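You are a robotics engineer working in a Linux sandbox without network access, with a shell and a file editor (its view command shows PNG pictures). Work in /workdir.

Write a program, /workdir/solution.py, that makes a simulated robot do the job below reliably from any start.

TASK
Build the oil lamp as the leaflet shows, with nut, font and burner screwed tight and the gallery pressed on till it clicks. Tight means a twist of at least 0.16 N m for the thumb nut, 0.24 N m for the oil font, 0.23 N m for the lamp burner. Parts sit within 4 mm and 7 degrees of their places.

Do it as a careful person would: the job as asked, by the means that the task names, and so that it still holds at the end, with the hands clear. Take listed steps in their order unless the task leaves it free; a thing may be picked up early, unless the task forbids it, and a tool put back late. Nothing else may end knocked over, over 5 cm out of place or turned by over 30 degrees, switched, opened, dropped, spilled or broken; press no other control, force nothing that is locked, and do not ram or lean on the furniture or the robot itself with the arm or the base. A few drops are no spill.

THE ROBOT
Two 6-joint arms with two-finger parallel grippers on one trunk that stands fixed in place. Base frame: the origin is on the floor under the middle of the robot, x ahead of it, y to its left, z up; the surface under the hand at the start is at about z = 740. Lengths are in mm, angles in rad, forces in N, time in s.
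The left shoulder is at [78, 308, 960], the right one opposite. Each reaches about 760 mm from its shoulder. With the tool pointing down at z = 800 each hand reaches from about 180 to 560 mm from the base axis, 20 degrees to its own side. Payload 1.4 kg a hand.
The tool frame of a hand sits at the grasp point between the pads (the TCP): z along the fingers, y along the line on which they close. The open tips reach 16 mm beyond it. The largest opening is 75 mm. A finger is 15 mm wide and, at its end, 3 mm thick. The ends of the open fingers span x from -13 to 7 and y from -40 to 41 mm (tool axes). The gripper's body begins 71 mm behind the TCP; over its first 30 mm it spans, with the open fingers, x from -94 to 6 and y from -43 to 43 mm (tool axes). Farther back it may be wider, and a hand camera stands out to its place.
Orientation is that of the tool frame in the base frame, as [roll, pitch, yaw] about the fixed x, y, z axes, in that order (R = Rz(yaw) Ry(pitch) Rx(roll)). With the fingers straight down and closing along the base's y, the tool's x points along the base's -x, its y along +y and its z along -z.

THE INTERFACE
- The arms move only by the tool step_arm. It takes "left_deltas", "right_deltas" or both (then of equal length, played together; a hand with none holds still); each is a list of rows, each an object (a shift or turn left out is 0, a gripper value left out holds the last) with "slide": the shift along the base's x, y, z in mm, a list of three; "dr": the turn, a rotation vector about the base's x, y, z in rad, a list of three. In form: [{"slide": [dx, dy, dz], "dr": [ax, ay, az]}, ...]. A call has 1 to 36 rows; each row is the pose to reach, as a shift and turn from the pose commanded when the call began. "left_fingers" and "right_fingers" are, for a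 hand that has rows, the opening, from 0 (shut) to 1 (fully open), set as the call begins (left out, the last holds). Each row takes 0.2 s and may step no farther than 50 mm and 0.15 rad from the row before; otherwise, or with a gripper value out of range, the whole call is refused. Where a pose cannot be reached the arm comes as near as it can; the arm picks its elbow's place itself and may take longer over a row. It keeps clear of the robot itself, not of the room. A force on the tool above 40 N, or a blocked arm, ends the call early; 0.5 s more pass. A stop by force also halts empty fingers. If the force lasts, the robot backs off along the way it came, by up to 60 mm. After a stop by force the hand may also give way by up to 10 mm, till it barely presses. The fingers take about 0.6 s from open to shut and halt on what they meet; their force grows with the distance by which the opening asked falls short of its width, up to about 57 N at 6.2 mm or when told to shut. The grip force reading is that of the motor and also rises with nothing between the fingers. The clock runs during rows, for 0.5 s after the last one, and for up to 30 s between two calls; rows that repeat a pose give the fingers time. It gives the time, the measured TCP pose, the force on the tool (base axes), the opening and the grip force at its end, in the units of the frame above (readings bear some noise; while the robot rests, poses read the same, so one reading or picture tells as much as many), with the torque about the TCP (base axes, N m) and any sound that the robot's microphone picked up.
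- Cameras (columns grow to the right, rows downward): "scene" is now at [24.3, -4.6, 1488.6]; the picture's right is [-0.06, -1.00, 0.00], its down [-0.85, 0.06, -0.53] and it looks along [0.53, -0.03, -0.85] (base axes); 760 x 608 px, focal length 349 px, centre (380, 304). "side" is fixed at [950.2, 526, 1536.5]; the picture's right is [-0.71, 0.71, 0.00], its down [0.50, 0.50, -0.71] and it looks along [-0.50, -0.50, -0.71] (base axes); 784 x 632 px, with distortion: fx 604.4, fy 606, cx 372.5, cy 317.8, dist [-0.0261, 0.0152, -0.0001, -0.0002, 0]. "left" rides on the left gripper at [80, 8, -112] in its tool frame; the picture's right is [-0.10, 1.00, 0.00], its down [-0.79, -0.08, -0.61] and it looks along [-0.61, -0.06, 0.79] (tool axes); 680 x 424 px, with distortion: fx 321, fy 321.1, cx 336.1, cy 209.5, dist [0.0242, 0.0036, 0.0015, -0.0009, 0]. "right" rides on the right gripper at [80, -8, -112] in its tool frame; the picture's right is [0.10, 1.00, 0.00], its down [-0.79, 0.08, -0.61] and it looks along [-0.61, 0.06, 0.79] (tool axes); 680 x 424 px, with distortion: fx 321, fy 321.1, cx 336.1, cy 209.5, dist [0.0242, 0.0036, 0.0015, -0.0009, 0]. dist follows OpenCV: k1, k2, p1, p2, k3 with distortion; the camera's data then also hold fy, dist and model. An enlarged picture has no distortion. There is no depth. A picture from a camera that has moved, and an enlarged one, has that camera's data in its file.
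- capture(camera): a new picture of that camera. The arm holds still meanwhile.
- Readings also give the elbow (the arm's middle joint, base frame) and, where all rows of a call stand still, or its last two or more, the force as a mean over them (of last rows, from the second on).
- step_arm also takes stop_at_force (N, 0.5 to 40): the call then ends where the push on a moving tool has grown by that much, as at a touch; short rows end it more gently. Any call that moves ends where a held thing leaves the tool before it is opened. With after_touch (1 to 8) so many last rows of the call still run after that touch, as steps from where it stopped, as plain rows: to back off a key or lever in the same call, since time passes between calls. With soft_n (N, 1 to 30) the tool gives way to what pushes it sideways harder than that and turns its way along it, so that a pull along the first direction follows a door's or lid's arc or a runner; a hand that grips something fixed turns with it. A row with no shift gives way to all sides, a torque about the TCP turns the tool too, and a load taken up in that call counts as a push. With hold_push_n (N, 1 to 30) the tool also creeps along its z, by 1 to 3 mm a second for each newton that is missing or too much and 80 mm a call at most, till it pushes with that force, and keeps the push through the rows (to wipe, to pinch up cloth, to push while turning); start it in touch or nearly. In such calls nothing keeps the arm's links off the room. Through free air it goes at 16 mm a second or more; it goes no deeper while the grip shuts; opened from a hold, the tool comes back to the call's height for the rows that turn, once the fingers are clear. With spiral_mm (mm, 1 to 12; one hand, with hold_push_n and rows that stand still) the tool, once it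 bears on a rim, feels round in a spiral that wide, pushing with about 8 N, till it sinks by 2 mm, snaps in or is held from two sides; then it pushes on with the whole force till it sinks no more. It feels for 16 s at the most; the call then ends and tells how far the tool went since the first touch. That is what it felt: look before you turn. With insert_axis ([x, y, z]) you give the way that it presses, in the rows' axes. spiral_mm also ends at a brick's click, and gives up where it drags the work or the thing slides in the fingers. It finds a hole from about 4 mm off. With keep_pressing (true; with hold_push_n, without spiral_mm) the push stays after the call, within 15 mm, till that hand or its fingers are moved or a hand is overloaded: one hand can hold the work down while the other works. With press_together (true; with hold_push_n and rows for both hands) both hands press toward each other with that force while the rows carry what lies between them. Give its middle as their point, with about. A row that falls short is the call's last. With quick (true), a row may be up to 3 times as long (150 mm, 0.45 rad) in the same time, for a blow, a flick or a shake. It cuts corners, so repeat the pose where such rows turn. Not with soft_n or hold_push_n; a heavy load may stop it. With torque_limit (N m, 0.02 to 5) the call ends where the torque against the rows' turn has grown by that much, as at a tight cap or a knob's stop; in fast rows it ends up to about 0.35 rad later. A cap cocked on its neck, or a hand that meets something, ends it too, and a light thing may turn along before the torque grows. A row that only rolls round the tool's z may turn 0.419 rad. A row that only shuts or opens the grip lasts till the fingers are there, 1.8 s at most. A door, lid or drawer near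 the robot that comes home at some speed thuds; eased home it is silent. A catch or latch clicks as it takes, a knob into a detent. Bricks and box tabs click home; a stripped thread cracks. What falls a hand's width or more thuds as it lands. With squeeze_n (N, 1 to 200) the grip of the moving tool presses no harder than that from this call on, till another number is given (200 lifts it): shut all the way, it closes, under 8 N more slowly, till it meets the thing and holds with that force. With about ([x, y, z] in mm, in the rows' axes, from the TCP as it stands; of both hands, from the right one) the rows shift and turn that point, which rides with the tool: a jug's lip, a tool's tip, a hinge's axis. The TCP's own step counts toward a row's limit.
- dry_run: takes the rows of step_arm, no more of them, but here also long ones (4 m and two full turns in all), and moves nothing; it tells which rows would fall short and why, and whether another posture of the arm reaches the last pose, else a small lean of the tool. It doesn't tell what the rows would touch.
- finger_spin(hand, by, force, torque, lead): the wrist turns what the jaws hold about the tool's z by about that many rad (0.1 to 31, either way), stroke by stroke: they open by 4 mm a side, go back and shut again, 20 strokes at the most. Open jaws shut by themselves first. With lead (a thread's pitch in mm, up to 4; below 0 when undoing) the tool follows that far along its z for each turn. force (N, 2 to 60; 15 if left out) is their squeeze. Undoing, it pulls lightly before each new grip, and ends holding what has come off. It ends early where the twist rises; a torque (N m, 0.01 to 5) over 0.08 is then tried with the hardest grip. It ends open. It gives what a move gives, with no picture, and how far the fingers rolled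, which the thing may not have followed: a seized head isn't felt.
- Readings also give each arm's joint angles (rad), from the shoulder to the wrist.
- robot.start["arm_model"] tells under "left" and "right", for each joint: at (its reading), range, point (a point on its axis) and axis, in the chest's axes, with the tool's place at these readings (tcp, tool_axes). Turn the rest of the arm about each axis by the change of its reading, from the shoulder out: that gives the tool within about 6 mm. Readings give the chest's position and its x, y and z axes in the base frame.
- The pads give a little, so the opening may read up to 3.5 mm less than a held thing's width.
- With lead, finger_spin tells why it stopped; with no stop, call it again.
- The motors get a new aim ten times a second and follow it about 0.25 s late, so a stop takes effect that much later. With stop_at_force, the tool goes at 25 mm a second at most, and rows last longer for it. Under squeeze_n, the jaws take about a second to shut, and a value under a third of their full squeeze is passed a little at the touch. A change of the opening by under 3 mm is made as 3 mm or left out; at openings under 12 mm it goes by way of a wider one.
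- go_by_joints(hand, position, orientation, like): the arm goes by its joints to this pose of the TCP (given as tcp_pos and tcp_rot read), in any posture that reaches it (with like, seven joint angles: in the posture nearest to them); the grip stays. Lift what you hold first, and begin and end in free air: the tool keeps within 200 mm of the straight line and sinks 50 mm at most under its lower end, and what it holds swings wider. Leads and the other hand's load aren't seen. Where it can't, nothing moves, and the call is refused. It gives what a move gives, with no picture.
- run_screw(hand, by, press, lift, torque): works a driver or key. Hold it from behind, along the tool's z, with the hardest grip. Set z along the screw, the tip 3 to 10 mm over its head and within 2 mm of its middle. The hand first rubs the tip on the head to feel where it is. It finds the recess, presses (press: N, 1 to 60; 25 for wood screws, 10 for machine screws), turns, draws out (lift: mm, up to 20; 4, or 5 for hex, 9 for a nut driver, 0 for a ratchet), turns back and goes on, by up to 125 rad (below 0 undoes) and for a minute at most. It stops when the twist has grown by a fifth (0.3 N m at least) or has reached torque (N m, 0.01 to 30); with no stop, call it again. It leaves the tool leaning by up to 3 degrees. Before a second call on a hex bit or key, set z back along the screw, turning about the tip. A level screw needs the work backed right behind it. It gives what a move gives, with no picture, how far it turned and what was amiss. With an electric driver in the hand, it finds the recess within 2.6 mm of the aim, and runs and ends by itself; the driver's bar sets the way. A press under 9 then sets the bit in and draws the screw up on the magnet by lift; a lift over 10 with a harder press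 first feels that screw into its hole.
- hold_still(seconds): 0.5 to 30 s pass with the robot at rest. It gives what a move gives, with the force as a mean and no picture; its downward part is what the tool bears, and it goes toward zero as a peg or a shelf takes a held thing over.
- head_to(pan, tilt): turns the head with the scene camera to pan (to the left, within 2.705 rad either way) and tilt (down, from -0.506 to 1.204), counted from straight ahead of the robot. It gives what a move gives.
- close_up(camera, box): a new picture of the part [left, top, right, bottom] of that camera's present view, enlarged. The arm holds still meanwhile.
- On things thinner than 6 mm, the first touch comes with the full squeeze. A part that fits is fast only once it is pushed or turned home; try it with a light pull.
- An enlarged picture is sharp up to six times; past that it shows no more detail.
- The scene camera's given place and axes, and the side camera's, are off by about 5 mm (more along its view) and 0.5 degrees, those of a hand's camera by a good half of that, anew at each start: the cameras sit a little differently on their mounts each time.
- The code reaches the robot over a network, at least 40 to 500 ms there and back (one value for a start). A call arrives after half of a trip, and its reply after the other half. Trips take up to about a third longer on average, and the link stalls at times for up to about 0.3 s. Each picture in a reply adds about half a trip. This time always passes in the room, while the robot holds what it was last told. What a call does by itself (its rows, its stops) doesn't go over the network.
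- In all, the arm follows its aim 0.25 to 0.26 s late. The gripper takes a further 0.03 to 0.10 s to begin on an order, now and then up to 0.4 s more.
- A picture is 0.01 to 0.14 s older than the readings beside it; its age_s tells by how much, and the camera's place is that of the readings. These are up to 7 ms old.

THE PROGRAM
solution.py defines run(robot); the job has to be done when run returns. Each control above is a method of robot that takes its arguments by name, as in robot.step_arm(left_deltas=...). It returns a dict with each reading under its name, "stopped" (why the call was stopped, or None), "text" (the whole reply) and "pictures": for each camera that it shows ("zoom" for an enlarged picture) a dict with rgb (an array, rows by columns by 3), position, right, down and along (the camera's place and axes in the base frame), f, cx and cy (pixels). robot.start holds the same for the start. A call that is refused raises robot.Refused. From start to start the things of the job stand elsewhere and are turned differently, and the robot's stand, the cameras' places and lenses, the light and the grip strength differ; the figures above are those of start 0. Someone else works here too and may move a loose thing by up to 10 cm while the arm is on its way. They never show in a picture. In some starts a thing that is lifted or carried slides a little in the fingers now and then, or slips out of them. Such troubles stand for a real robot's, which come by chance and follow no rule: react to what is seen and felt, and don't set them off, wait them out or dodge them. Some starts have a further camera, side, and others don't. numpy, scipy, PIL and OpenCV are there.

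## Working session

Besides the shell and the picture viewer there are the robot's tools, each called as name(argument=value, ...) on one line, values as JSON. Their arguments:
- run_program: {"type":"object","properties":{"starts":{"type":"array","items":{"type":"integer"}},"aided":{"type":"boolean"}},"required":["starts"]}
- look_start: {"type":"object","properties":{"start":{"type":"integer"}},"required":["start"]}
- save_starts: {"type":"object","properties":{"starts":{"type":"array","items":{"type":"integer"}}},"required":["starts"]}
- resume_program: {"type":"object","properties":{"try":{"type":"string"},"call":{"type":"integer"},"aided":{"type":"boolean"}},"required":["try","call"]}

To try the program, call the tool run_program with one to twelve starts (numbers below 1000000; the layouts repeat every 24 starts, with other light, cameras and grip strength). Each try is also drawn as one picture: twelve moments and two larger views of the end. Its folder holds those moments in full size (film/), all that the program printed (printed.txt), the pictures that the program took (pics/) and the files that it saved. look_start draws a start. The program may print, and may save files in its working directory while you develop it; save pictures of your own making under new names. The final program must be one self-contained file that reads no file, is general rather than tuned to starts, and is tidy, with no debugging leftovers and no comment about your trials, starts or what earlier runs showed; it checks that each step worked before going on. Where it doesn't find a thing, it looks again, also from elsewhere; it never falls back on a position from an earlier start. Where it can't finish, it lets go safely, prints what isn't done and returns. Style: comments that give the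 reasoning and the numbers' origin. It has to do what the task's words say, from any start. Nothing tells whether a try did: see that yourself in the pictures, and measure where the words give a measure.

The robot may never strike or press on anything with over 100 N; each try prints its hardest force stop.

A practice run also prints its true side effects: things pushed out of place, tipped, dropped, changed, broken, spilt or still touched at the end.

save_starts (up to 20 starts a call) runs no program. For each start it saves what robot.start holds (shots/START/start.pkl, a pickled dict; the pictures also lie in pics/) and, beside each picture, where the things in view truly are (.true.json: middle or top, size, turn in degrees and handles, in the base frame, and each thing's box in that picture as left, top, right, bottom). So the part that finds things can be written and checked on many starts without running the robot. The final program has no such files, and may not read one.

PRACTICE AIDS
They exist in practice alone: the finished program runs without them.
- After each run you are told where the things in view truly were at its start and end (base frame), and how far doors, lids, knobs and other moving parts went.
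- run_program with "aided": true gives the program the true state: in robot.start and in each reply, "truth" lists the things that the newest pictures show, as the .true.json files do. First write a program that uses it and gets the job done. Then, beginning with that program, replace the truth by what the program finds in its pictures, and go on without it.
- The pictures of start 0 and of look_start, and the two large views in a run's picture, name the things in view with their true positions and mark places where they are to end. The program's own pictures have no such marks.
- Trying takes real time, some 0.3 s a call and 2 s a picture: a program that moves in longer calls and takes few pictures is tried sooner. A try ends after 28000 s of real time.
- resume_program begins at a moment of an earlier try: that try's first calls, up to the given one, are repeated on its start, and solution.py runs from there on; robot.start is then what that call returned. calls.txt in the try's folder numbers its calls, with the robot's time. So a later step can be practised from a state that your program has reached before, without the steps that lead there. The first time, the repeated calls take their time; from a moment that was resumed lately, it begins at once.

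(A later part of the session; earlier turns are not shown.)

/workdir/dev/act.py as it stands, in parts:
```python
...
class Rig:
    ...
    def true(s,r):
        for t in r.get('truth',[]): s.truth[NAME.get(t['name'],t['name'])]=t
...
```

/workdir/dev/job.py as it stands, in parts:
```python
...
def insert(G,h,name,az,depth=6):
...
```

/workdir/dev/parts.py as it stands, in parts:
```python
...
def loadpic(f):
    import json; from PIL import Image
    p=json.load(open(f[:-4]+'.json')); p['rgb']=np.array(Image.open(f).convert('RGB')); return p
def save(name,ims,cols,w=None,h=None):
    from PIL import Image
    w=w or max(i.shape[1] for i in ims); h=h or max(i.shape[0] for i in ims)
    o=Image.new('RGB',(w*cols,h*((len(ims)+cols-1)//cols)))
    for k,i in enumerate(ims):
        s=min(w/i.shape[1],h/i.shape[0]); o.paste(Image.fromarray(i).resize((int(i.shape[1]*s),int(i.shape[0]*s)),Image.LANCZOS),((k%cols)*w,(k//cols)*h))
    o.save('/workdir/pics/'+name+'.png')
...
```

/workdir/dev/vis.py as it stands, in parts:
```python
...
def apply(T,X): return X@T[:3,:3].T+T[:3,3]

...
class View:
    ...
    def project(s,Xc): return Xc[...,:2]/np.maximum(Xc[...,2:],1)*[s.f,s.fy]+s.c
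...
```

```bash
cd /workdir; cat dev/act.py; cat dev/e13.py dev/sv.py dev/e14.py
```

```text
from plan import *
import pickle,copy,time
class Trouble(Exception): pass
class Rig:
    def __init__(s,robot,checkpoint=None):
        if checkpoint: s.robot=robot; s.views=[]; s.log=[]; s.restore(checkpoint); return
        s.robot=robot; s.W=World(); s.cmd={h:read(robot.start,h) for h in SIDE}; s.views=[]; s.log=[]; s.calls=0; s.lens={c:{k:v for k,v in p.items() if k!='rgb'}|{'size':np.array(p['rgb'].shape[1::-1])} for c,p in robot.start['pictures'].items()}; s.truth={}
        for h in SIDE: MOUNT[h]=inv(s.cmd[h])@View(robot.start['pictures'][h]).T
        s.mount=dict(MOUNT); s.extra=[]; s.lag={h:np.full(6,3e-3) for h in SIDE}; s.bias={h:np.zeros(6) for h in SIDE}
        s.note(robot.start); s.true(robot.start)
    def call(s,what,**kw):
        s.calls+=1; r=getattr(s.robot,what)(**kw); s.true(r)
        if 'left_tcp_pos' in r: s.note(r)
        return r
    def true(s,r):
        for t in r.get('truth',[]): s.truth[NAME.get(t['name'],t['name'])]=t
    def note(s,r):
        s.r={k:v for k,v in r.items() if k!='pictures'}
        for h in SIDE: s.W.moved(h,ik(h,read(r,h))); s.W.width[h]=r[h+'_grip_width']
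    def send(s,h,Ts,fingers=None,**kw):
        for i in range(0,len(Ts),36):
            c=Ts[i:i+36]; C=s.cmd[h]; q0=s.W.q[h]
            a={h+'_deltas':[{'slide':(T[:3,3]-C[:3,3]).tolist(),'dr':logr(T[:3,:3]@C[:3,:3].T).tolist()} for T in c]}
            if fingers is not None: a[h+'_fingers']=float(np.clip(fingers/75,0,1))
            r=s.call('step_arm',**a,**kw); s.cmd[h]=c[-1]
            s.log.append(dict(h=h,n=s.calls,t=r['time_s'],before=q0,cmd=[ik(h,T) for T in [C]+c],q=s.W.q[h],F=r[h+'_force'],M=r[h+'_ft_torque'],w=r[h+'_grip_width'],g=r[h+'_grasp_force'],kw=kw,text=r['text']))
            if r['stopped'] or 'out of reach' in r['text']:
                print('STOP',s.calls,r['stopped'] or [l for l in r['text'].split('\n') if 'out of reach' in l]); s.cmd[h]=read(r,h)
                if 'left the tool' in r['text']: raise Trouble('dropped')
                break
        return s.r
    def sweep(s,h,path,v=44,w=0.135,**kw):
        a=ik(h,s.cmd[h]); rows=[]
        for b in path:
            n=1
            while True:
                t=np.arange(n+1)/n; t=(t+3*t*t-2*t**3)/2; Ts=[fk(h,a+(b-a)*k) for k in t]
                if all(np.linalg.norm(A[:3,3]-B[:3,3])<v and np.trace(A[:3,:3]@B[:3,:3].T)>1+2*np.cos(w) for A,B in zip(Ts,Ts[1:])): break
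                n+=1+n//8
            rows+=Ts[1:]; a=b
        return s.send(h,rows,**kw)
    def held(s,h): return [n for n,t in s.W.things.items() if t.parent==h]
    def balls(s,h,width=None):
        return np.vstack([load_balls(n,s.W.things[n].T) for n in s.held(h)]+[hand_balls(h,max(width or 0,s.W.width[h]))])
    def space(s,h,skip=()): return Space(s.W,h,skip,s.extra)
    def travel(s,h,goal,fingers=None,**kw):
        q=goal if goal.ndim==1 else s.W.reading_for(h,goal)
        S=s.space(h); b=s.balls(h,fingers); path=S.route(s.W.q[h],q,b) or S.route(s.W.q[h],q,b,8)
        if not path: raise Trouble('no way')
        return s.sweep(h,path,fingers=fingers,**kw)
    def aim(s,h,q,now):
        return q+s.bias[h]+s.lag[h]*np.clip((q-now)/0.0008,-1,1)
    def glide(s,h,T,v=15,w=0.08,**kw):
        A=fk(h,s.W.q[h]); goal=s.W.reading_for(h,T,s.W.lag[h]); B=fk(h,goal); x=twist(B,A); n=max(1,int(np.ceil(max(np.linalg.norm(x[3:])/v,np.linalg.norm(x[:3])/w))))
        qs=[ik(h,between(A,B,t)) for t in np.arange(n+1)/n]
        r=s.send(h,[fk(h,s.aim(h,b,a)) for a,b in zip(qs,qs[1:])],**kw); s.log[-1]['goal']=goal; s.goal=T
        return r
    def settle(s,h,T,point=np.zeros(3),tol=0.6,tries=6):
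        for k in range(tries):
            e=apply(T,point)-apply(s.W.tool(h)[0],point)
            if np.linalg.norm(e*[1,1,0.6])<tol: break
            s.glide(h,T); d=s.log[-1]['goal']-s.W.q[h]; s.bias[h]=np.clip(s.bias[h]+(0.5 if np.linalg.norm(e)<4 else 0.2)*d,-0.02,0.02)
        return apply(T,point)-apply(s.W.tool(h)[0],point)
    def cam(s,cam):
        if cam=='scene': p=s.lens[cam]; return nudge(pose(np.array([p['right'],p['down'],p['along']]).T,p['position']),s.W.head)
        return s.W.tool(cam)[0]@MOUNT[cam]@move_by(s.W.arm[cam][30:])
    def pic(s,cam,point=None,radius=None,tag=None):
        if point is None: p=s.call('capture',camera=cam)['pictures'][cam]
        else:
            L=s.lens[cam]; x=apply(inv(s.cam(cam)),np.array(point,float)); size=L['size']
            u=x[:2]/x[2]*L['f']+[L['cx'],L['cy']]; half=size*np.clip(radius*L['f']/x[2]/size[1],1/12,1/2); u=np.clip(u,half,size-half)
            p=s.call('close_up',camera=cam,box=np.r_[u-half,u+half].tolist())['pictures']['zoom']
        v=view_of(s.W,p,cam); s.views.append(dict(cam=cam,n=s.calls,pic=p,W=light(s.W),tag=tag,truth=dict(s.truth))); return v
    def look(s,cam,point=None,radius=None,names=None,tag=None,**kw):
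        v=s.pic(cam,point,radius,tag); r=s.W.observe(v,names,**kw); s.views[-1]['after']=light(s.W); s.views[-1]['sup']=r; return r
    def park(s,h,free=True):
        q=np.array([0.9*SIDE[h],-0.1,1.8,1.3,0,0]); s.travel(h,q) if free else s.sweep(h,[q])
    def dump(s):
        for v in s.views: v['pic']={k:x for k,x in v['pic'].items() if k!='rgb'}
        pickle.dump((s.views,s.log,s.mount),open('views.pkl','wb'))
    def checkpoint(s,name):
        d={k:v for k,v in s.__dict__.items() if k not in('robot','views','log')}; d['W']=light(s.W,float); pickle.dump(d,open(f'cp_{name}.pkl','wb')); print(f'[{name} call {s.calls} t {s.r["time_s"]:.0f}]')
    def restore(s,path):
        s.__dict__.update(pickle.load(open(path,'rb'))); heavy(s.W); MOUNT.update(s.mount)
    def aided_start(s):
        for h in SIDE: s.park(h,False)
        s.pic('scene')
        for n,T in truth({'truth':s.truth.values()}).items(): s.W.put(n,T,[0,0,0.01*(n=='base'),.3,.3,0])
    def calibrate(s,h,count=8):
        rng=np.random.default_rng(2); n=0; P=np.array([s.W.frame(k)[0][:3,3] for k in s.W.things])
        while n<count:
            p=np.array([rng.uniform(280,560),SIDE[h]*rng.uniform(-20,430)+40,rng.uniform(955,1030)])
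            T=pose(lean(heading(h,p),rng.uniform(-0.1,0.6))@rx(rng.uniform(-.4,.4))@rz(rng.uniform(-1.9,1.9)),p); q=ik(h,T)
            if not ok(q,0.08): continue
            x=apply(inv(T@MOUNT[h]),P)
            if ((np.abs(x[:,0])<0.95*x[:,2])&(x[:,1]>-0.6*x[:,2])&(x[:,1]<-0.05*x[:,2])).sum()<3: continue
            q0=ik(h,s.cmd[h])
            if min(fk(h,q0+(q-q0)*t)[2,3] for t in np.linspace(0,1,10))<945: continue
            s.sweep(h,[q]); s.look(h,tag='cal'); n+=1
def light(W,kind=np.float32):
    c=copy.copy(W); c.P=W.P.astype(kind); c.things={n:copy.copy(t) for n,t in W.things.items()}
    for t in c.things.values(): t.pieces=None
    for k in('arm','q','lag','width','at'): setattr(c,k,copy.deepcopy(getattr(W,k)))
    return c
def heavy(W):
    W.P=W.P.astype(float)
    for n,t in W.things.items(): t.pieces=PARTS[n]
    return W
def loadrun(path):
    import glob; from PIL import Image
    V,log,mount=pickle.load(open(path+'/views.pkl','rb')); MOUNT.update(mount); files=[f for f in sorted(glob.glob(path+'/pics/*.png'),key=lambda f:int(f.split('/')[-1].split('_')[0])) if not f.split('/')[-1].startswith('000')]
    files=files[len(files)-len(V):]
    for v,f in zip(V,files): v['file']=f
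    return V,log
def openview(v):
    from PIL import Image
    for k in('W','after'):
        if k in v: heavy(v[k])
    w=View(v['pic']|{'rgb':np.array(Image.open(v['file']).convert('RGB'))}); w.name=v['cam']; return w
import sys; sys.path.insert(0,'/workdir/dev')
from job import *
import json
class Fake:
    def __init__(s,st): s.start=pickle.load(open(f'/workdir/shots/{st}/start.pkl','rb'))
def fake(st):
    G=Rig(Fake(st)); t=[]
    for c in('scene','left','right','side'):
        try: x=json.load(open(f'/workdir/shots/{st}/pics/000_{c}.true.json')); t+=x if isinstance(x,list) else x['things']
        except FileNotFoundError: pass
    for n,T in truth({'truth':t}).items(): G.W.put(n,T,[0,0,0,.3,.3,0])
    for h in SIDE: G.W.q[h]=np.array([0.9*SIDE[h],-0.1,1.8,1.3,0,0])
    return G
if __name__=='__main__':
  for st in (3,5,6,10):
    G=fake(st)
    for name in ORDER[:6]:
        t0=time.process_time(); p=plan_fit(G,name); print(st,name,p and (p[1],np.round(np.array(p[2:5])/DEG),np.round(p[5:],1)),f'cpu {time.process_time()-t0:.1f}')
        if p:
            h=p[1]; t0=time.process_time(); r=G.space(h).route(G.W.q[h],G.W.reading_for(h,up(45)@grasp(name,G.W.frame(name)[0],p[3],p[2])),G.balls(h)); print('  route',r and len(r),f'cpu {time.process_time()-t0:.1f}')
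        G.W.put(name,seat(G,name),[0]*6,'base')
import sys; sys.path.insert(0,'/workdir/dev')
from job import *
import re
V,log=loadrun(sys.argv[1]); ims=[]
for v in V:
    if re.fullmatch(sys.argv[2],str(v['tag'])) or str(v['n']) in sys.argv[2].split(','):
        w=openview(v); im=overlay(v.get('after',v['W']),w) if len(sys.argv)<5 else w.rgb.copy(); cv2.putText(im,f"{v['n']} {v['tag']}",(4,16),0,0.6,(255,255,0),2); ims.append(im)
save('a',ims,int(sys.argv[3]) if len(sys.argv)>3 else 2,680,424)
import sys; sys.path.insert(0,'/workdir/dev')
from job import *
V,log,m=pickle.load(open(sys.argv[1]+'/views.pkl','rb'))
for l in log[int(sys.argv[2]):int(sys.argv[3]) if len(sys.argv)>3 else None]:
    print(l['n'],l['h'][0],len(l['cmd'])-1,'cmd-q',np.round((l['cmd'][-1]-l['q'])*1e3,1),'moved',np.round((l['q']-l['before'])*1e3),'F',l['F'],l['kw'],[t for t in l['text'].split('\n') if ':' not in t[:32] or not t.startswith(('left','right','time','chest','head'))])
```

```bash
cd /workdir; cat dev/job.py; cat solution.py
```

```text
from act import *
TILTS=np.arange(0,66,4)*DEG
def opening(name): return min(75,2*GRIP[name][1]+16)
def best_side(S,name,T,tilt,heights,balls,spread=1.6):
    h0=heading(S.h,T[:3,3]); best=(-99,0,0)
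    for d in sorted(np.arange(-spread,spread+.01,0.2),key=abs):
        if 6-2*abs(d)<best[0]: break
        Gp=grasp(name,T,h0+d,tilt); g=S.room([up(z)@Gp for z in heights],balls)
        if g>0.5: best=max(best,(min(g,6)-2*abs(d),h0+d,g))
    return best
def seat(G,name): return G.W.frame('base')[0]@up(SEAT[name])
def lamp_top(G,name):
    i=ORDER.index(name); return max([168]+[SEAT[n]+PARTS[n][0][0].height for n in ORDER[:i] if n!='holder'])
def plan_fit(G,name,arms=SIDE):
    W=G.W; T=W.frame(name)[0]; L=seat(G,name); rise=lamp_top(G,name)-SEAT[name]+12; options=[]
    for h in arms:
        S=G.space(h); balls=hand_balls(h,opening(name))
        for tilt in TILTS:
            a=best_side(S,name,T,tilt,(0,45,20),balls)
            if a[0]<-50: continue
            for drop in (range(0,80,6) if name in ORDER[:4] else [0]):
                b=best_side(S,name,up(drop)@L,tilt,(0,rise-drop,(rise-drop)/2),balls,0.8)
                if b[0]>-50: options.append((a[0]+b[0]-0.04*drop-0.1*abs(tilt/DEG-26),h,tilt,a[1],b[1],drop,a[2],b[2])); break
    return max(options) if options else None
def err(G,name):
    t=G.truth.get(name); T=G.W.frame(name)[0]; hh=max(sh.height for sh,P in PARTS[name])
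    return None if t is None else (np.round(apply(T,np.array([0,0,hh/2]))-t['centre'],1),round(np.degrees(np.arccos(min(1,T[2,2]))),1),t['tilt'])
def pick(G,h,name,az,tilt):
    W=G.W; aim=lambda:grasp(name,W.frame(name)[0],az,tilt); z,r,deep,force=GRIP[name]; tip=np.array([1,0,deep])
    G.travel(h,up(45)@aim(),fingers=opening(name),squeeze_n=200); a=G.look(h,tag='pre '+name)
    G.glide(h,up(10)@aim()); b=G.look(h,W.frame(name)[0][:3,3]+[0,0,z],60,tag='near '+name)
    e=G.settle(h,aim(),tip,0.8)
    G.send(h,[G.cmd[h]]*3,fingers=0,squeeze_n=force); w=G.r[h+'_grip_width']
    T=W.frame(name)[0]; Hd=W.tool(h)[0]; off=apply(inv(Hd),apply(T,np.array([0,0,z]))); T=shift(-off[1]*Hd[:3,1])@T
    W.put(name,T,[.05,.05,0.03*(name in('base','holder','burner')),1.5,1.5,1.5],h); before=W.things[name].T
    G.glide(h,up(35)@W.tool(h)[0]); c=G.look(h,W.tool(h)[0][:3,3],60,tag='held '+name); d=twist(W.things[name].T,before)
    print(f'pick {name} {h} tilt {tilt/DEG:.0f} sup {a.get(name,0):.2f} {b.get(name,0):.2f} {c.get(name,0):.2f} e {e} w {w} {G.r[h+"_grip_width"]} F {G.r[h+"_grasp_force"]} moved {d[:3]/DEG} {d[3:]}')
def carry_pose(G,h,name,T,az):
    """tool pose that puts the held thing at T with the hand leaning toward az"""
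    H=T@inv(G.W.things[name].T); now=np.arctan2(-H[0,1],H[1,1]); return T@pose(rz(az-now),0)@inv(T)@H
def offset(G,name):
    X=inv(G.W.frame('base')[0])@G.W.frame(name)[0]; return np.round(X[:3,3],1),np.round(X[:2,2]/DEG,1)
def fit_on(G,h,name,az,drop):
    W=G.W; top=lamp_top(G,name); at=lambda z:carry_pose(G,h,name,W.frame('base')[0]@up(z),az); foot=lambda:W.things[name].T[:3,3]
    G.travel(h,at(top+14)); G.look(h,tag='over '+name)
    G.glide(h,at(top+3)); a=G.look(h,apply(W.frame('base')[0],np.array([0,0,top-20])),80,tag='align '+name)
    e=G.settle(h,at(top+1),foot()); print(' aligned',e,{k:round(v,2) for k,v in a.items()},'sig',W.sigma(name,'base')[3:])
    for z in (top-6,top-16):
        G.glide(h,at(z),v=3); print(' ',z,*offset(G,name),G.r[h+'_force'])
    W.loosen(name,[.05,.05,0,1,1,2]); W.loosen('base',[.005,.005,.005,1,1,.3]); G.look(h,tag='in '+name); print('  seen',*offset(G,name))
    G.glide(h,at(SEAT[name]+drop+1),v=8); print('  low',*offset(G,name),G.r[h+'_force'])
    W.loosen(name,[.05,.05,0,1,1,2]); W.loosen('base',[.005,.005,.005,1,1,.3]); G.look(h,tag='low '+name); print('  seen',*offset(G,name))
    G.send(h,[G.cmd[h]]*2,fingers=opening(name),squeeze_n=200); print('  ',[l for l in G.r['text'].split('\n') if 'sound' in l.lower()])
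    W.put(name,seat(G,name),[.02,.02,0,.4,.4,1],'base')
    G.glide(h,at_clear(G,h,top),v=25); a=G.look(h,tag='done '+name); print('  done',*offset(G,name),round(a.get(name,0),2),err(G,name),err(G,'base'))
def at_clear(G,h,top):
    T=G.W.tool(h)[0]; return shift(-45*T[:3,2]+[0,0,10])@T

def extra(G): return [l for l in G.r['text'].split('\n') if not l.startswith(('left_','right_','time','chest','head','left joints','right joints'))]
def enter(G,h,name,az,top,depth=5):
    W=G.W; at=lambda z:carry_pose(G,h,name,W.frame('base')[0]@up(z),az); foot=lambda:W.things[name].T[:3,3]
    G.travel(h,at(top+14)); G.look(h,tag='over '+name)
    G.glide(h,at(top+5)); a=G.look(h,apply(W.frame('base')[0],np.array([0,0,top-20])),80,tag='align '+name)
    e=G.settle(h,at(top+2),foot()); print(' aligned',e,'sig',W.sigma(name,'base')[3:])
    G.glide(h,at(top-depth),v=2); print('  in',*offset(G,name),G.r[h+'_force'])
    return at
def spin(G,h,angle,dz=0,step=0.13,**kw):
    L=G.W.frame('base')[0]; A=G.goal; n=int(np.ceil(abs(angle)/step)); Ts=[L@pose(rz(angle*t),[0,0,dz*t])@inv(L)@A for t in np.arange(n+1)/n]; qs=[G.W.reading_for(h,T) for T in Ts]
    G.goal=Ts[-1]; return G.send(h,[fk(h,G.aim(h,b,a)) for a,b in zip(qs,qs[1:])],**kw)

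def azimuth(G,h): H=G.W.tool(h)[0]; return np.arctan2(-H[0,1],H[1,1])
def stroke_range(G,h,name,T,tilt,margin=3):
    S=G.space(h,skip=[name]); h0=heading(h,T[:3,3]); balls=hand_balls(h,opening(name)); ends=[]
    for sgn in(1,-1):
        d=0
        while d<2.2 and S.room([grasp(name,T,h0+sgn*(d+0.1),tilt)],balls,0.09)>margin: d+=0.1
        ends.append(h0+sgn*d)
    return ends
def arc(G,h,name,L,tilt,a,b,dz=0,step=0.13,**kw):
    n=int(np.ceil(abs(b-a)/step)); qs=[G.W.reading_for(h,grasp(name,L@up(dz*t),a+(b-a)*t,tilt)) for t in np.arange(n+1)/n]
    return G.send(h,[fk(h,G.aim(h,y,x)) for x,y in zip(qs,qs[1:])],**kw)

def other(h): return 'right' if h=='left' else 'left'
def watch_pose(G,o,point,az):
    S=G.space(o); balls=hand_balls(o,75); best=[]
    for phi in np.arange(0,2*np.pi,0.2):
        for dist in(400,470):
            for el in(0.2,0.4):
                eye=point+dist*np.array([np.cos(phi)*np.cos(el),np.sin(phi)*np.cos(el),np.sin(el)])
                if eye[1]*SIDE[o]<150: continue
                for roll in(0,0.8,-0.8,1.5,-1.5):
                    Rt=lean(phi+np.pi,np.pi/2-el)@rz(roll)@ry(0.33); T=pose(Rt,eye-Rt@MOUNT[o][:3,3]); q=S.joints(T)
                    if ok(q,0.15): best.append((abs(np.sin(phi-az))-0.3*el-0.05*abs(roll)-0.1*np.abs(q-G.W.q[o]).max()-dist/2000,q))
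    for _,q in sorted(best,key=lambda b:-b[0]):
        if S.room_q(q,balls)>25: return q
def lamp_point(G,z): return apply(G.W.frame('base')[0],np.array([0,0,z]))
def watch(G,o,z,az):
    G.travel(o,watch_pose(G,o,lamp_point(G,z),az),fingers=75); return G.look(o,tag='watch')
def both(G,h,name,z,tag,r=65):
    a=G.look(other(h),lamp_point(G,z),r,tag=tag+' '+name); b=G.look(h,lamp_point(G,z),r+15,tag=tag+' '+name); return np.round([a.get(name,0),b.get(name,0)],2)
def mouth_of(name):
    return {'holder':SEAT['font']+72,'burner':SEAT['font']+72,'wick':SEAT['burner']+41.5,'gallery':SEAT['wick']+24,'spreader':SEAT['burner']+41.5,'chimney':SEAT['gallery']+22,'shade':SEAT['holder']+25.7,'crown':SEAT['shade']+76}.get(name,168)
def insert(G,h,name,az,depth=6):
    W=G.W; top=lamp_top(G,name); mouth=mouth_of(name); at=lambda z,d=(0,0):carry_pose(G,h,name,W.frame('base')[0]@shift(d[0],d[1],z),az); foot=lambda:W.things[name].T[:3,3]
    watch(G,other(h),mouth,az)
    G.travel(h,at(top+14)); G.look(h,tag='over '+name)
    if top>mouth+5:
        both(G,h,name,top,'high',90); G.settle(h,at(top+3),foot(),1.5); G.glide(h,at(mouth+5),v=8)
    else: G.glide(h,at(mouth+5))
    for k in range(2):
        s=both(G,h,name,mouth+5,'align'); e=G.settle(h,at(mouth+2),foot()); print(' aligned',s,e,'sig',W.sigma(name,'base')[3:],'tilt',offset(G,name)[1])
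        G.glide(h,at(mouth-depth),v=2); o=offset(G,name)[0]; print('  in',o-[0,0,mouth],G.r[h+'_force'],*extra(G))
        W.loosen(name,[.02,.02,0,.5,.5,1]); W.loosen('base',[.003,.003,.003,.5,.5,.1]); s=both(G,h,name,mouth,'in'); o=offset(G,name); print('  seen',s,o[0]-[0,0,mouth],o[1],err(G,name))
        if o[0][2]<mouth-2 and np.hypot(*o[0][:2])<2.5+2*(name in('shade','chimney')): return at
        G.glide(h,up(5)@W.tool(h)[0])
    raise Trouble('no entry')
def lower(G,h,name,at,z,over=3):
    G.glide(h,at(z+3),v=5); G.glide(h,at(z-over),v=2); print('  low',*offset(G,name),G.r[h+'_force'],*extra(G))
def let_go(G,h,name,z,width=None):
    W=G.W; T=W.frame(name)[0]; G.send(h,[G.cmd[h]]*2,fingers=width or opening(name),squeeze_n=200); B=W.frame('base')[0]; X=inv(B)@T
    W.put(name,B@pose(rz(np.arctan2(X[1,0],X[0,0])),[0,0,z]),[.02,.02,.05*(name in('holder','burner')),.5,.5,3],'base')
def check(G,h,name):
    z=offset(G,name)[0][2]; s=G.look(other(h),lamp_point(G,z+15),75,tag='done '+name); print('  done',name,round(s.get(name,0),2),*offset(G,name),err(G,name),G.truth.get(name,{}).get('foot_top_z'),err(G,'base'))
def screw(G,h,name,tilt,limit,squeeze=200,then=None):
    W=G.W
    for k in range(24):
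        L=lambda:W.frame('base')[0]@up(offset(G,name)[0][2])
        r=arc(G,h,name,L(),tilt,a0:=azimuth(G,h),stroke_range(G,h,name,L(),tilt,-3)[1],-0.6,torque_limit=limit); t=G.truth; turned=(a0-azimuth(G,h))%(2*np.pi)
        print(k,'z',offset(G,name)[0][2],'truth',t[name]['foot_top_z'][0]-740,t[name]['yaw'],t[name]['tilt'],'base',t['base']['centre'],t['base']['yaw'],t['base']['tilt'],'M',r[h+'_ft_torque'][2],'F',r[h+'_force'],'turned',round(turned,2),'lag',round((G.log[-1]['cmd'][-1]-G.log[-1]['q'])[5]*1e3),*extra(G))
        if r['stopped']: return
        if t[name]['tilt']>20: raise Trouble('fell')
        let_go(G,h,name,offset(G,name)[0][2],2*GRIP[name][1]+12)
        if then and then!=tilt: tilt=then; G.glide(h,grasp(name,L(),azimuth(G,h),tilt))
        hi=stroke_range(G,h,name,L(),tilt,-3)[0]; rise=0
        if name=='burner':
            T=W.frame(name)[0]; knob=np.arctan2(T[1,0],T[0,0]); rise=14
            while abs(np.cos(hi-knob))<0.7: hi-=0.1
            G.glide(h,up(rise)@W.tool(h)[0])
        arc(G,h,name,L()@up(rise),tilt,azimuth(G,h),hi)
        W.loosen('base',[.002,.002,.02,.5,.5,0]); G.look(h,tag='open')
        G.settle(h,grasp(name,L(),hi,tilt),np.array([1,0,GRIP[name][2]]),tol=1.2,tries=3); G.send(h,[G.cmd[h]]*3,fingers=0,squeeze_n=squeeze)
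        W.put(name,W.frame(name)[0],[.01,.01,.02*(name=='burner'),.5,.5,.5],h)

def fix_lamp(G):
    W=G.W; B=W.frame('base')[0]; X={n:W.things[n].T for n in W.things if W.things[n].parent=='base'}
    W.put('base',pose(rz(np.arctan2(B[1,0],B[0,0])),[B[0,3],B[1,3],740]),[.001,.001,.02,2,2,.1])
    for n,T in X.items(): W.things[n].T=pose(rz(np.arctan2(T[1,0],T[0,0])),[0,0,SEAT[n]]); W.reset(n,[.005,.005,.1*(n in('holder','burner')),.3,.3,.7])
def retreat(G,h,dz=25):
    T=G.W.tool(h)[0]; G.glide(h,shift(-25*T[:3,2])@up(dz)@T,v=20)
def simple(G,h,name,over=3,depth=6):
    G.park(other(h)); p=plan_fit(G,name,[h]); pick(G,h,name,p[3],p[2]); G.checkpoint(name+'_held')
    at=insert(G,h,name,p[4],depth); lower(G,h,name,at,SEAT[name],over); W=G.W; W.loosen(name,[.02,.02,0,.5,.5,1]); print('  seen',both(G,h,name,SEAT[name]+15,'low'),*offset(G,name)); return at
def finish(G,h,name):
    let_go(G,h,name,SEAT[name]); retreat(G,h); check(G,h,name); G.checkpoint(name)
STIFF=np.array([80,80,80,10,10,10.])
def spring(h,q,force,point):
    T,P,A=fk(h,q,True); return np.cross(A,apply(T,point)-P)@force/1000/STIFF
def resync(G,h):
    T=fk(h,G.W.q[h]); r=G.call('go_by_joints',hand=h,position=T[:3,3].tolist(),orientation=Rotation.from_matrix(T[:3,:3]).as_euler('xyz').tolist(),like=G.r[h+'_joint angles']); G.cmd[h]=T; G.bias[h]=np.zeros(6)
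    print('resync',(ik(h,T)-G.W.q[h])*1e3,r['time_s'],*extra(G))
def press(G,h,az,tilt=25*DEG):
    W=G.W; name='gallery'; tip=np.array([3.5,0,17.5]); R=lean(az,tilt); at=lambda z:pose(R,apply(W.frame(name)[0],np.array([0,0,z]))-R@tip)
    G.glide(h,up(28)@W.tool(h)[0]); G.glide(h,at(34),fingers=23); both(G,h,name,SEAT[name]+20,'press'); print(' e',G.settle(h,at(28),tip,0.8),G.r[h+'_grip_width'])
    G.glide(h,at(5),v=4); here=lambda:apply(inv(W.frame(name)[0])@W.tool(h)[0],tip); print(here(),G.r[h+'_force']); both(G,h,name,SEAT[name]+20,'press')
    q0=ik(h,G.cmd[h]); dq=spring(h,W.q[h],np.array([0,0,-1.]),tip)
    for F in range(4,41,4):
        G.send(h,[fk(h,q0+dq*(F-d)) for d in(3,2,1,0)]); print(F,here(),G.r[h+'_force'],*extra(G))
        if 'heard' in G.r['text'] or G.r['stopped']: break
    both(G,h,name,SEAT[name]+20,'press'); G.send(h,[fk(h,q0+dq*f) for f in np.linspace(F,0,8)]); G.glide(h,at(36),v=8)
import os; os.environ['OPENBLAS_NUM_THREADS']='1'
import sys; sys.path.insert(0,'/workdir/dev')
from job import *
def run(robot):
    G=Rig(robot,'/workdir/runs/019_start5/cp_wick.pkl'); W=G.W; h='left'; name='gallery'
    try:
        resync(G,h); simple(G,h,name,2); let_go(G,h,name,235); press(G,h,azimuth(G,h)); check(G,h,name); G.checkpoint(name)
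        for name in ('chimney','shade','crown'):
            simple(G,h,name,depth=5 if name=='crown' else 6); finish(G,h,name)
        G.park(h)
        for z in (60,130,200,260,320): watch(G,'right',z,-0.3); G.look('right',lamp_point(G,z),70,tag='final')
        print({n:t['foot_top_z'] for n,t in G.truth.items()})
    finally: G.dump()
```

```bash
cd /workdir; export OPENBLAS_NUM_THREADS=1; python dev/sv.py runs/023_start5 'press gallery|final' 3; ls shots; ls shots/3/pics
```

```text
0
1
10
11
2
3
4
5
6
7
8
9
000_left.json
000_left.png
000_left.true.json
000_right.json
000_right.png
000_right.true.json
000_scene.json
000_scene.png
000_scene.true.json
000_side.json
000_side.png
000_side.true.json
```

View /workdir/pics/a.png

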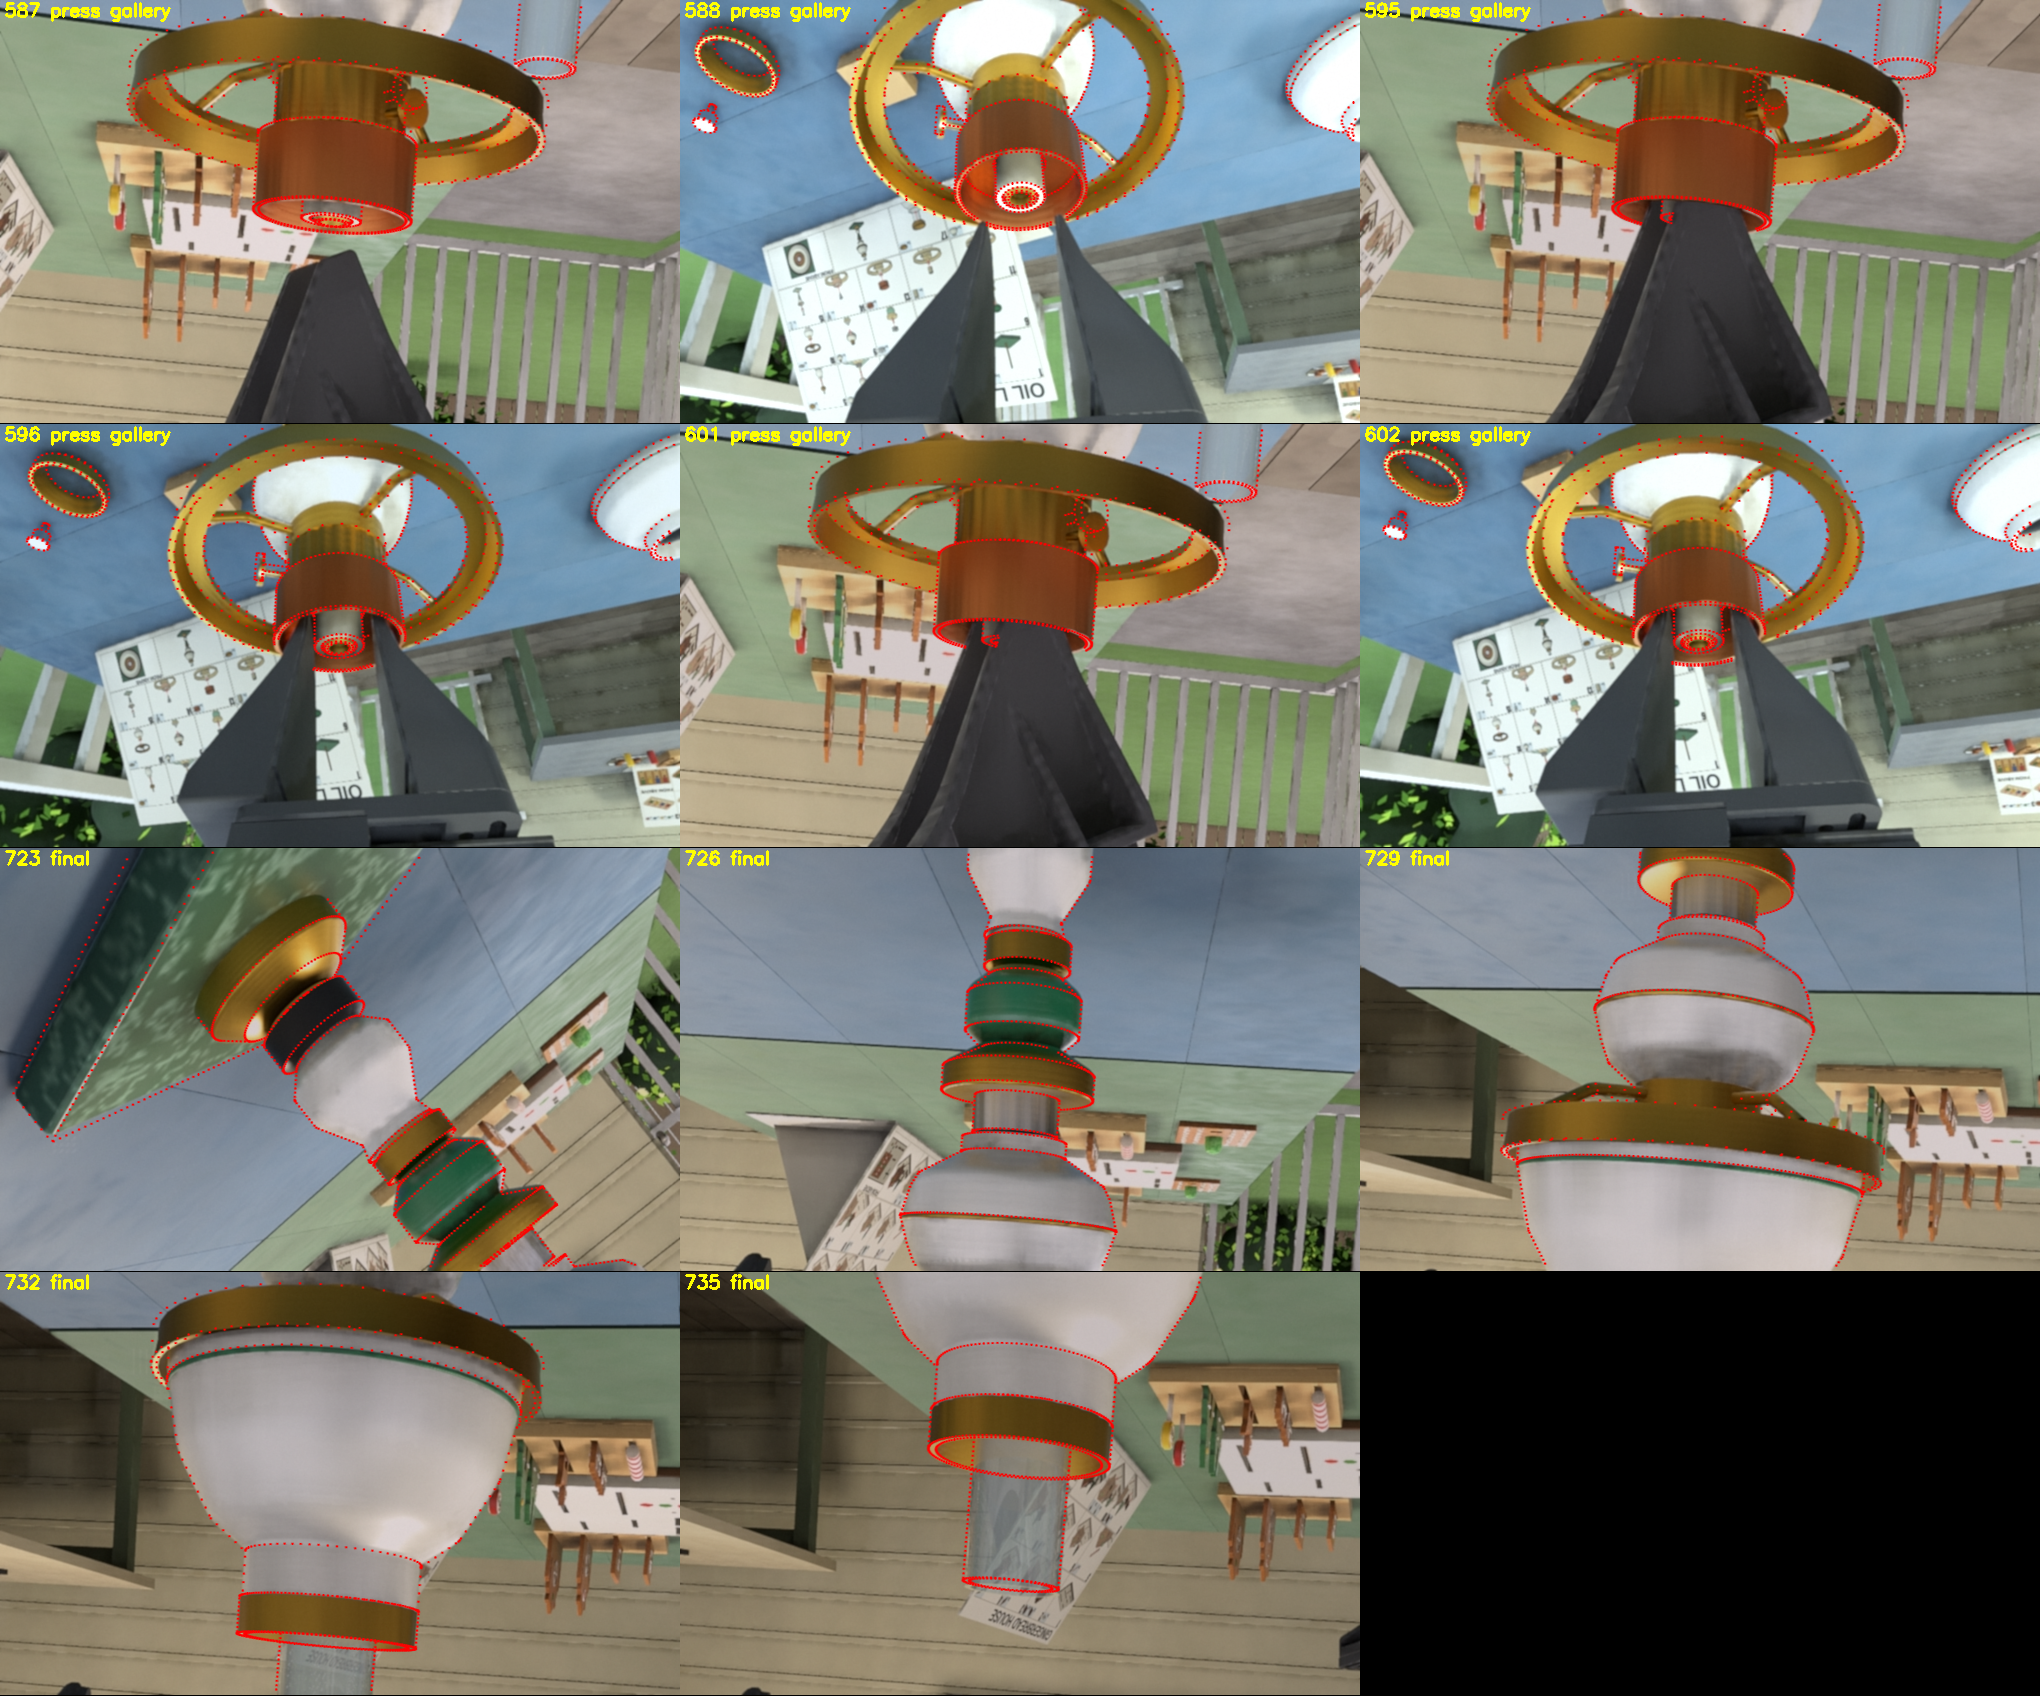

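View /workdir/start0/pics/000_scene.png

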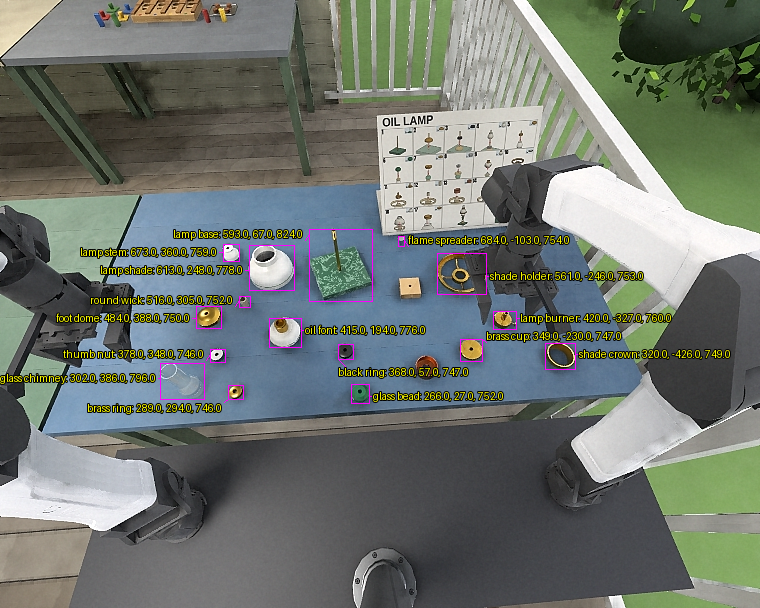

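```bash
cd /workdir; export OPENBLAS_NUM_THREADS=1; python - <<'E'
import json,sys
sys.path.insert(0,'dev')
from parts import *
x=json.load(open('shots/3/pics/000_scene.true.json')); x=x if isinstance(x,list) else x['things']
print([t['name'] for t in x]); print(x[0])
ims=[]
for st in range(12):
    p=loadpic(f'shots/{st}/pics/000_scene.png'); v=View(p)
    # top view of the table plane
    X,Y=np.meshgrid(np.arange(1000,100,-2.5),np.arange(800,-800,-2.5),indexing='ij')
    uv=v.project(apply(inv(v.T),np.stack([X,Y,0*X+740],-1))).astype(np.float32)
    im=cv2.remap(v.rgb,uv[...,0],uv[...,1],cv2.INTER_LINEAR)
    for (x,y) in((400,0),): cv2.circle(im,(int((800-y)/2.5),int((1000-x)/2.5)),int(135/2.5),(255,0,0),1)
    for s in(1,-1): cv2.circle(im,(int((800-300*s)/2.5),int((1000-60)/2.5)),int(690/2.5),(255,255,0),1)
    cv2.putText(im,str(st),(4,20),0,0.7,(255,0,0),2); ims.append(im)
save('a',ims,3)
E
```

```text
['lamp base', 'foot dome', 'black ring', 'lamp stem', 'brass ring', 'glass bead', 'brass cup', 'shade holder', 'round wick', 'flame spreader', 'glass chimney', 'lamp shade', 'shade crown', 'thumb nut', 'oil font', 'lamp burner']
{'name': 'lamp base', 'centre': [411.0, 117.0, 824.0], 'size': [130.0, 130.0, 168.0], 'yaw': 169.0, 'tilt': 0, 'foot_top_z': [740.0, 908.0], 'box': [347, 292, 409, 355]}
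```

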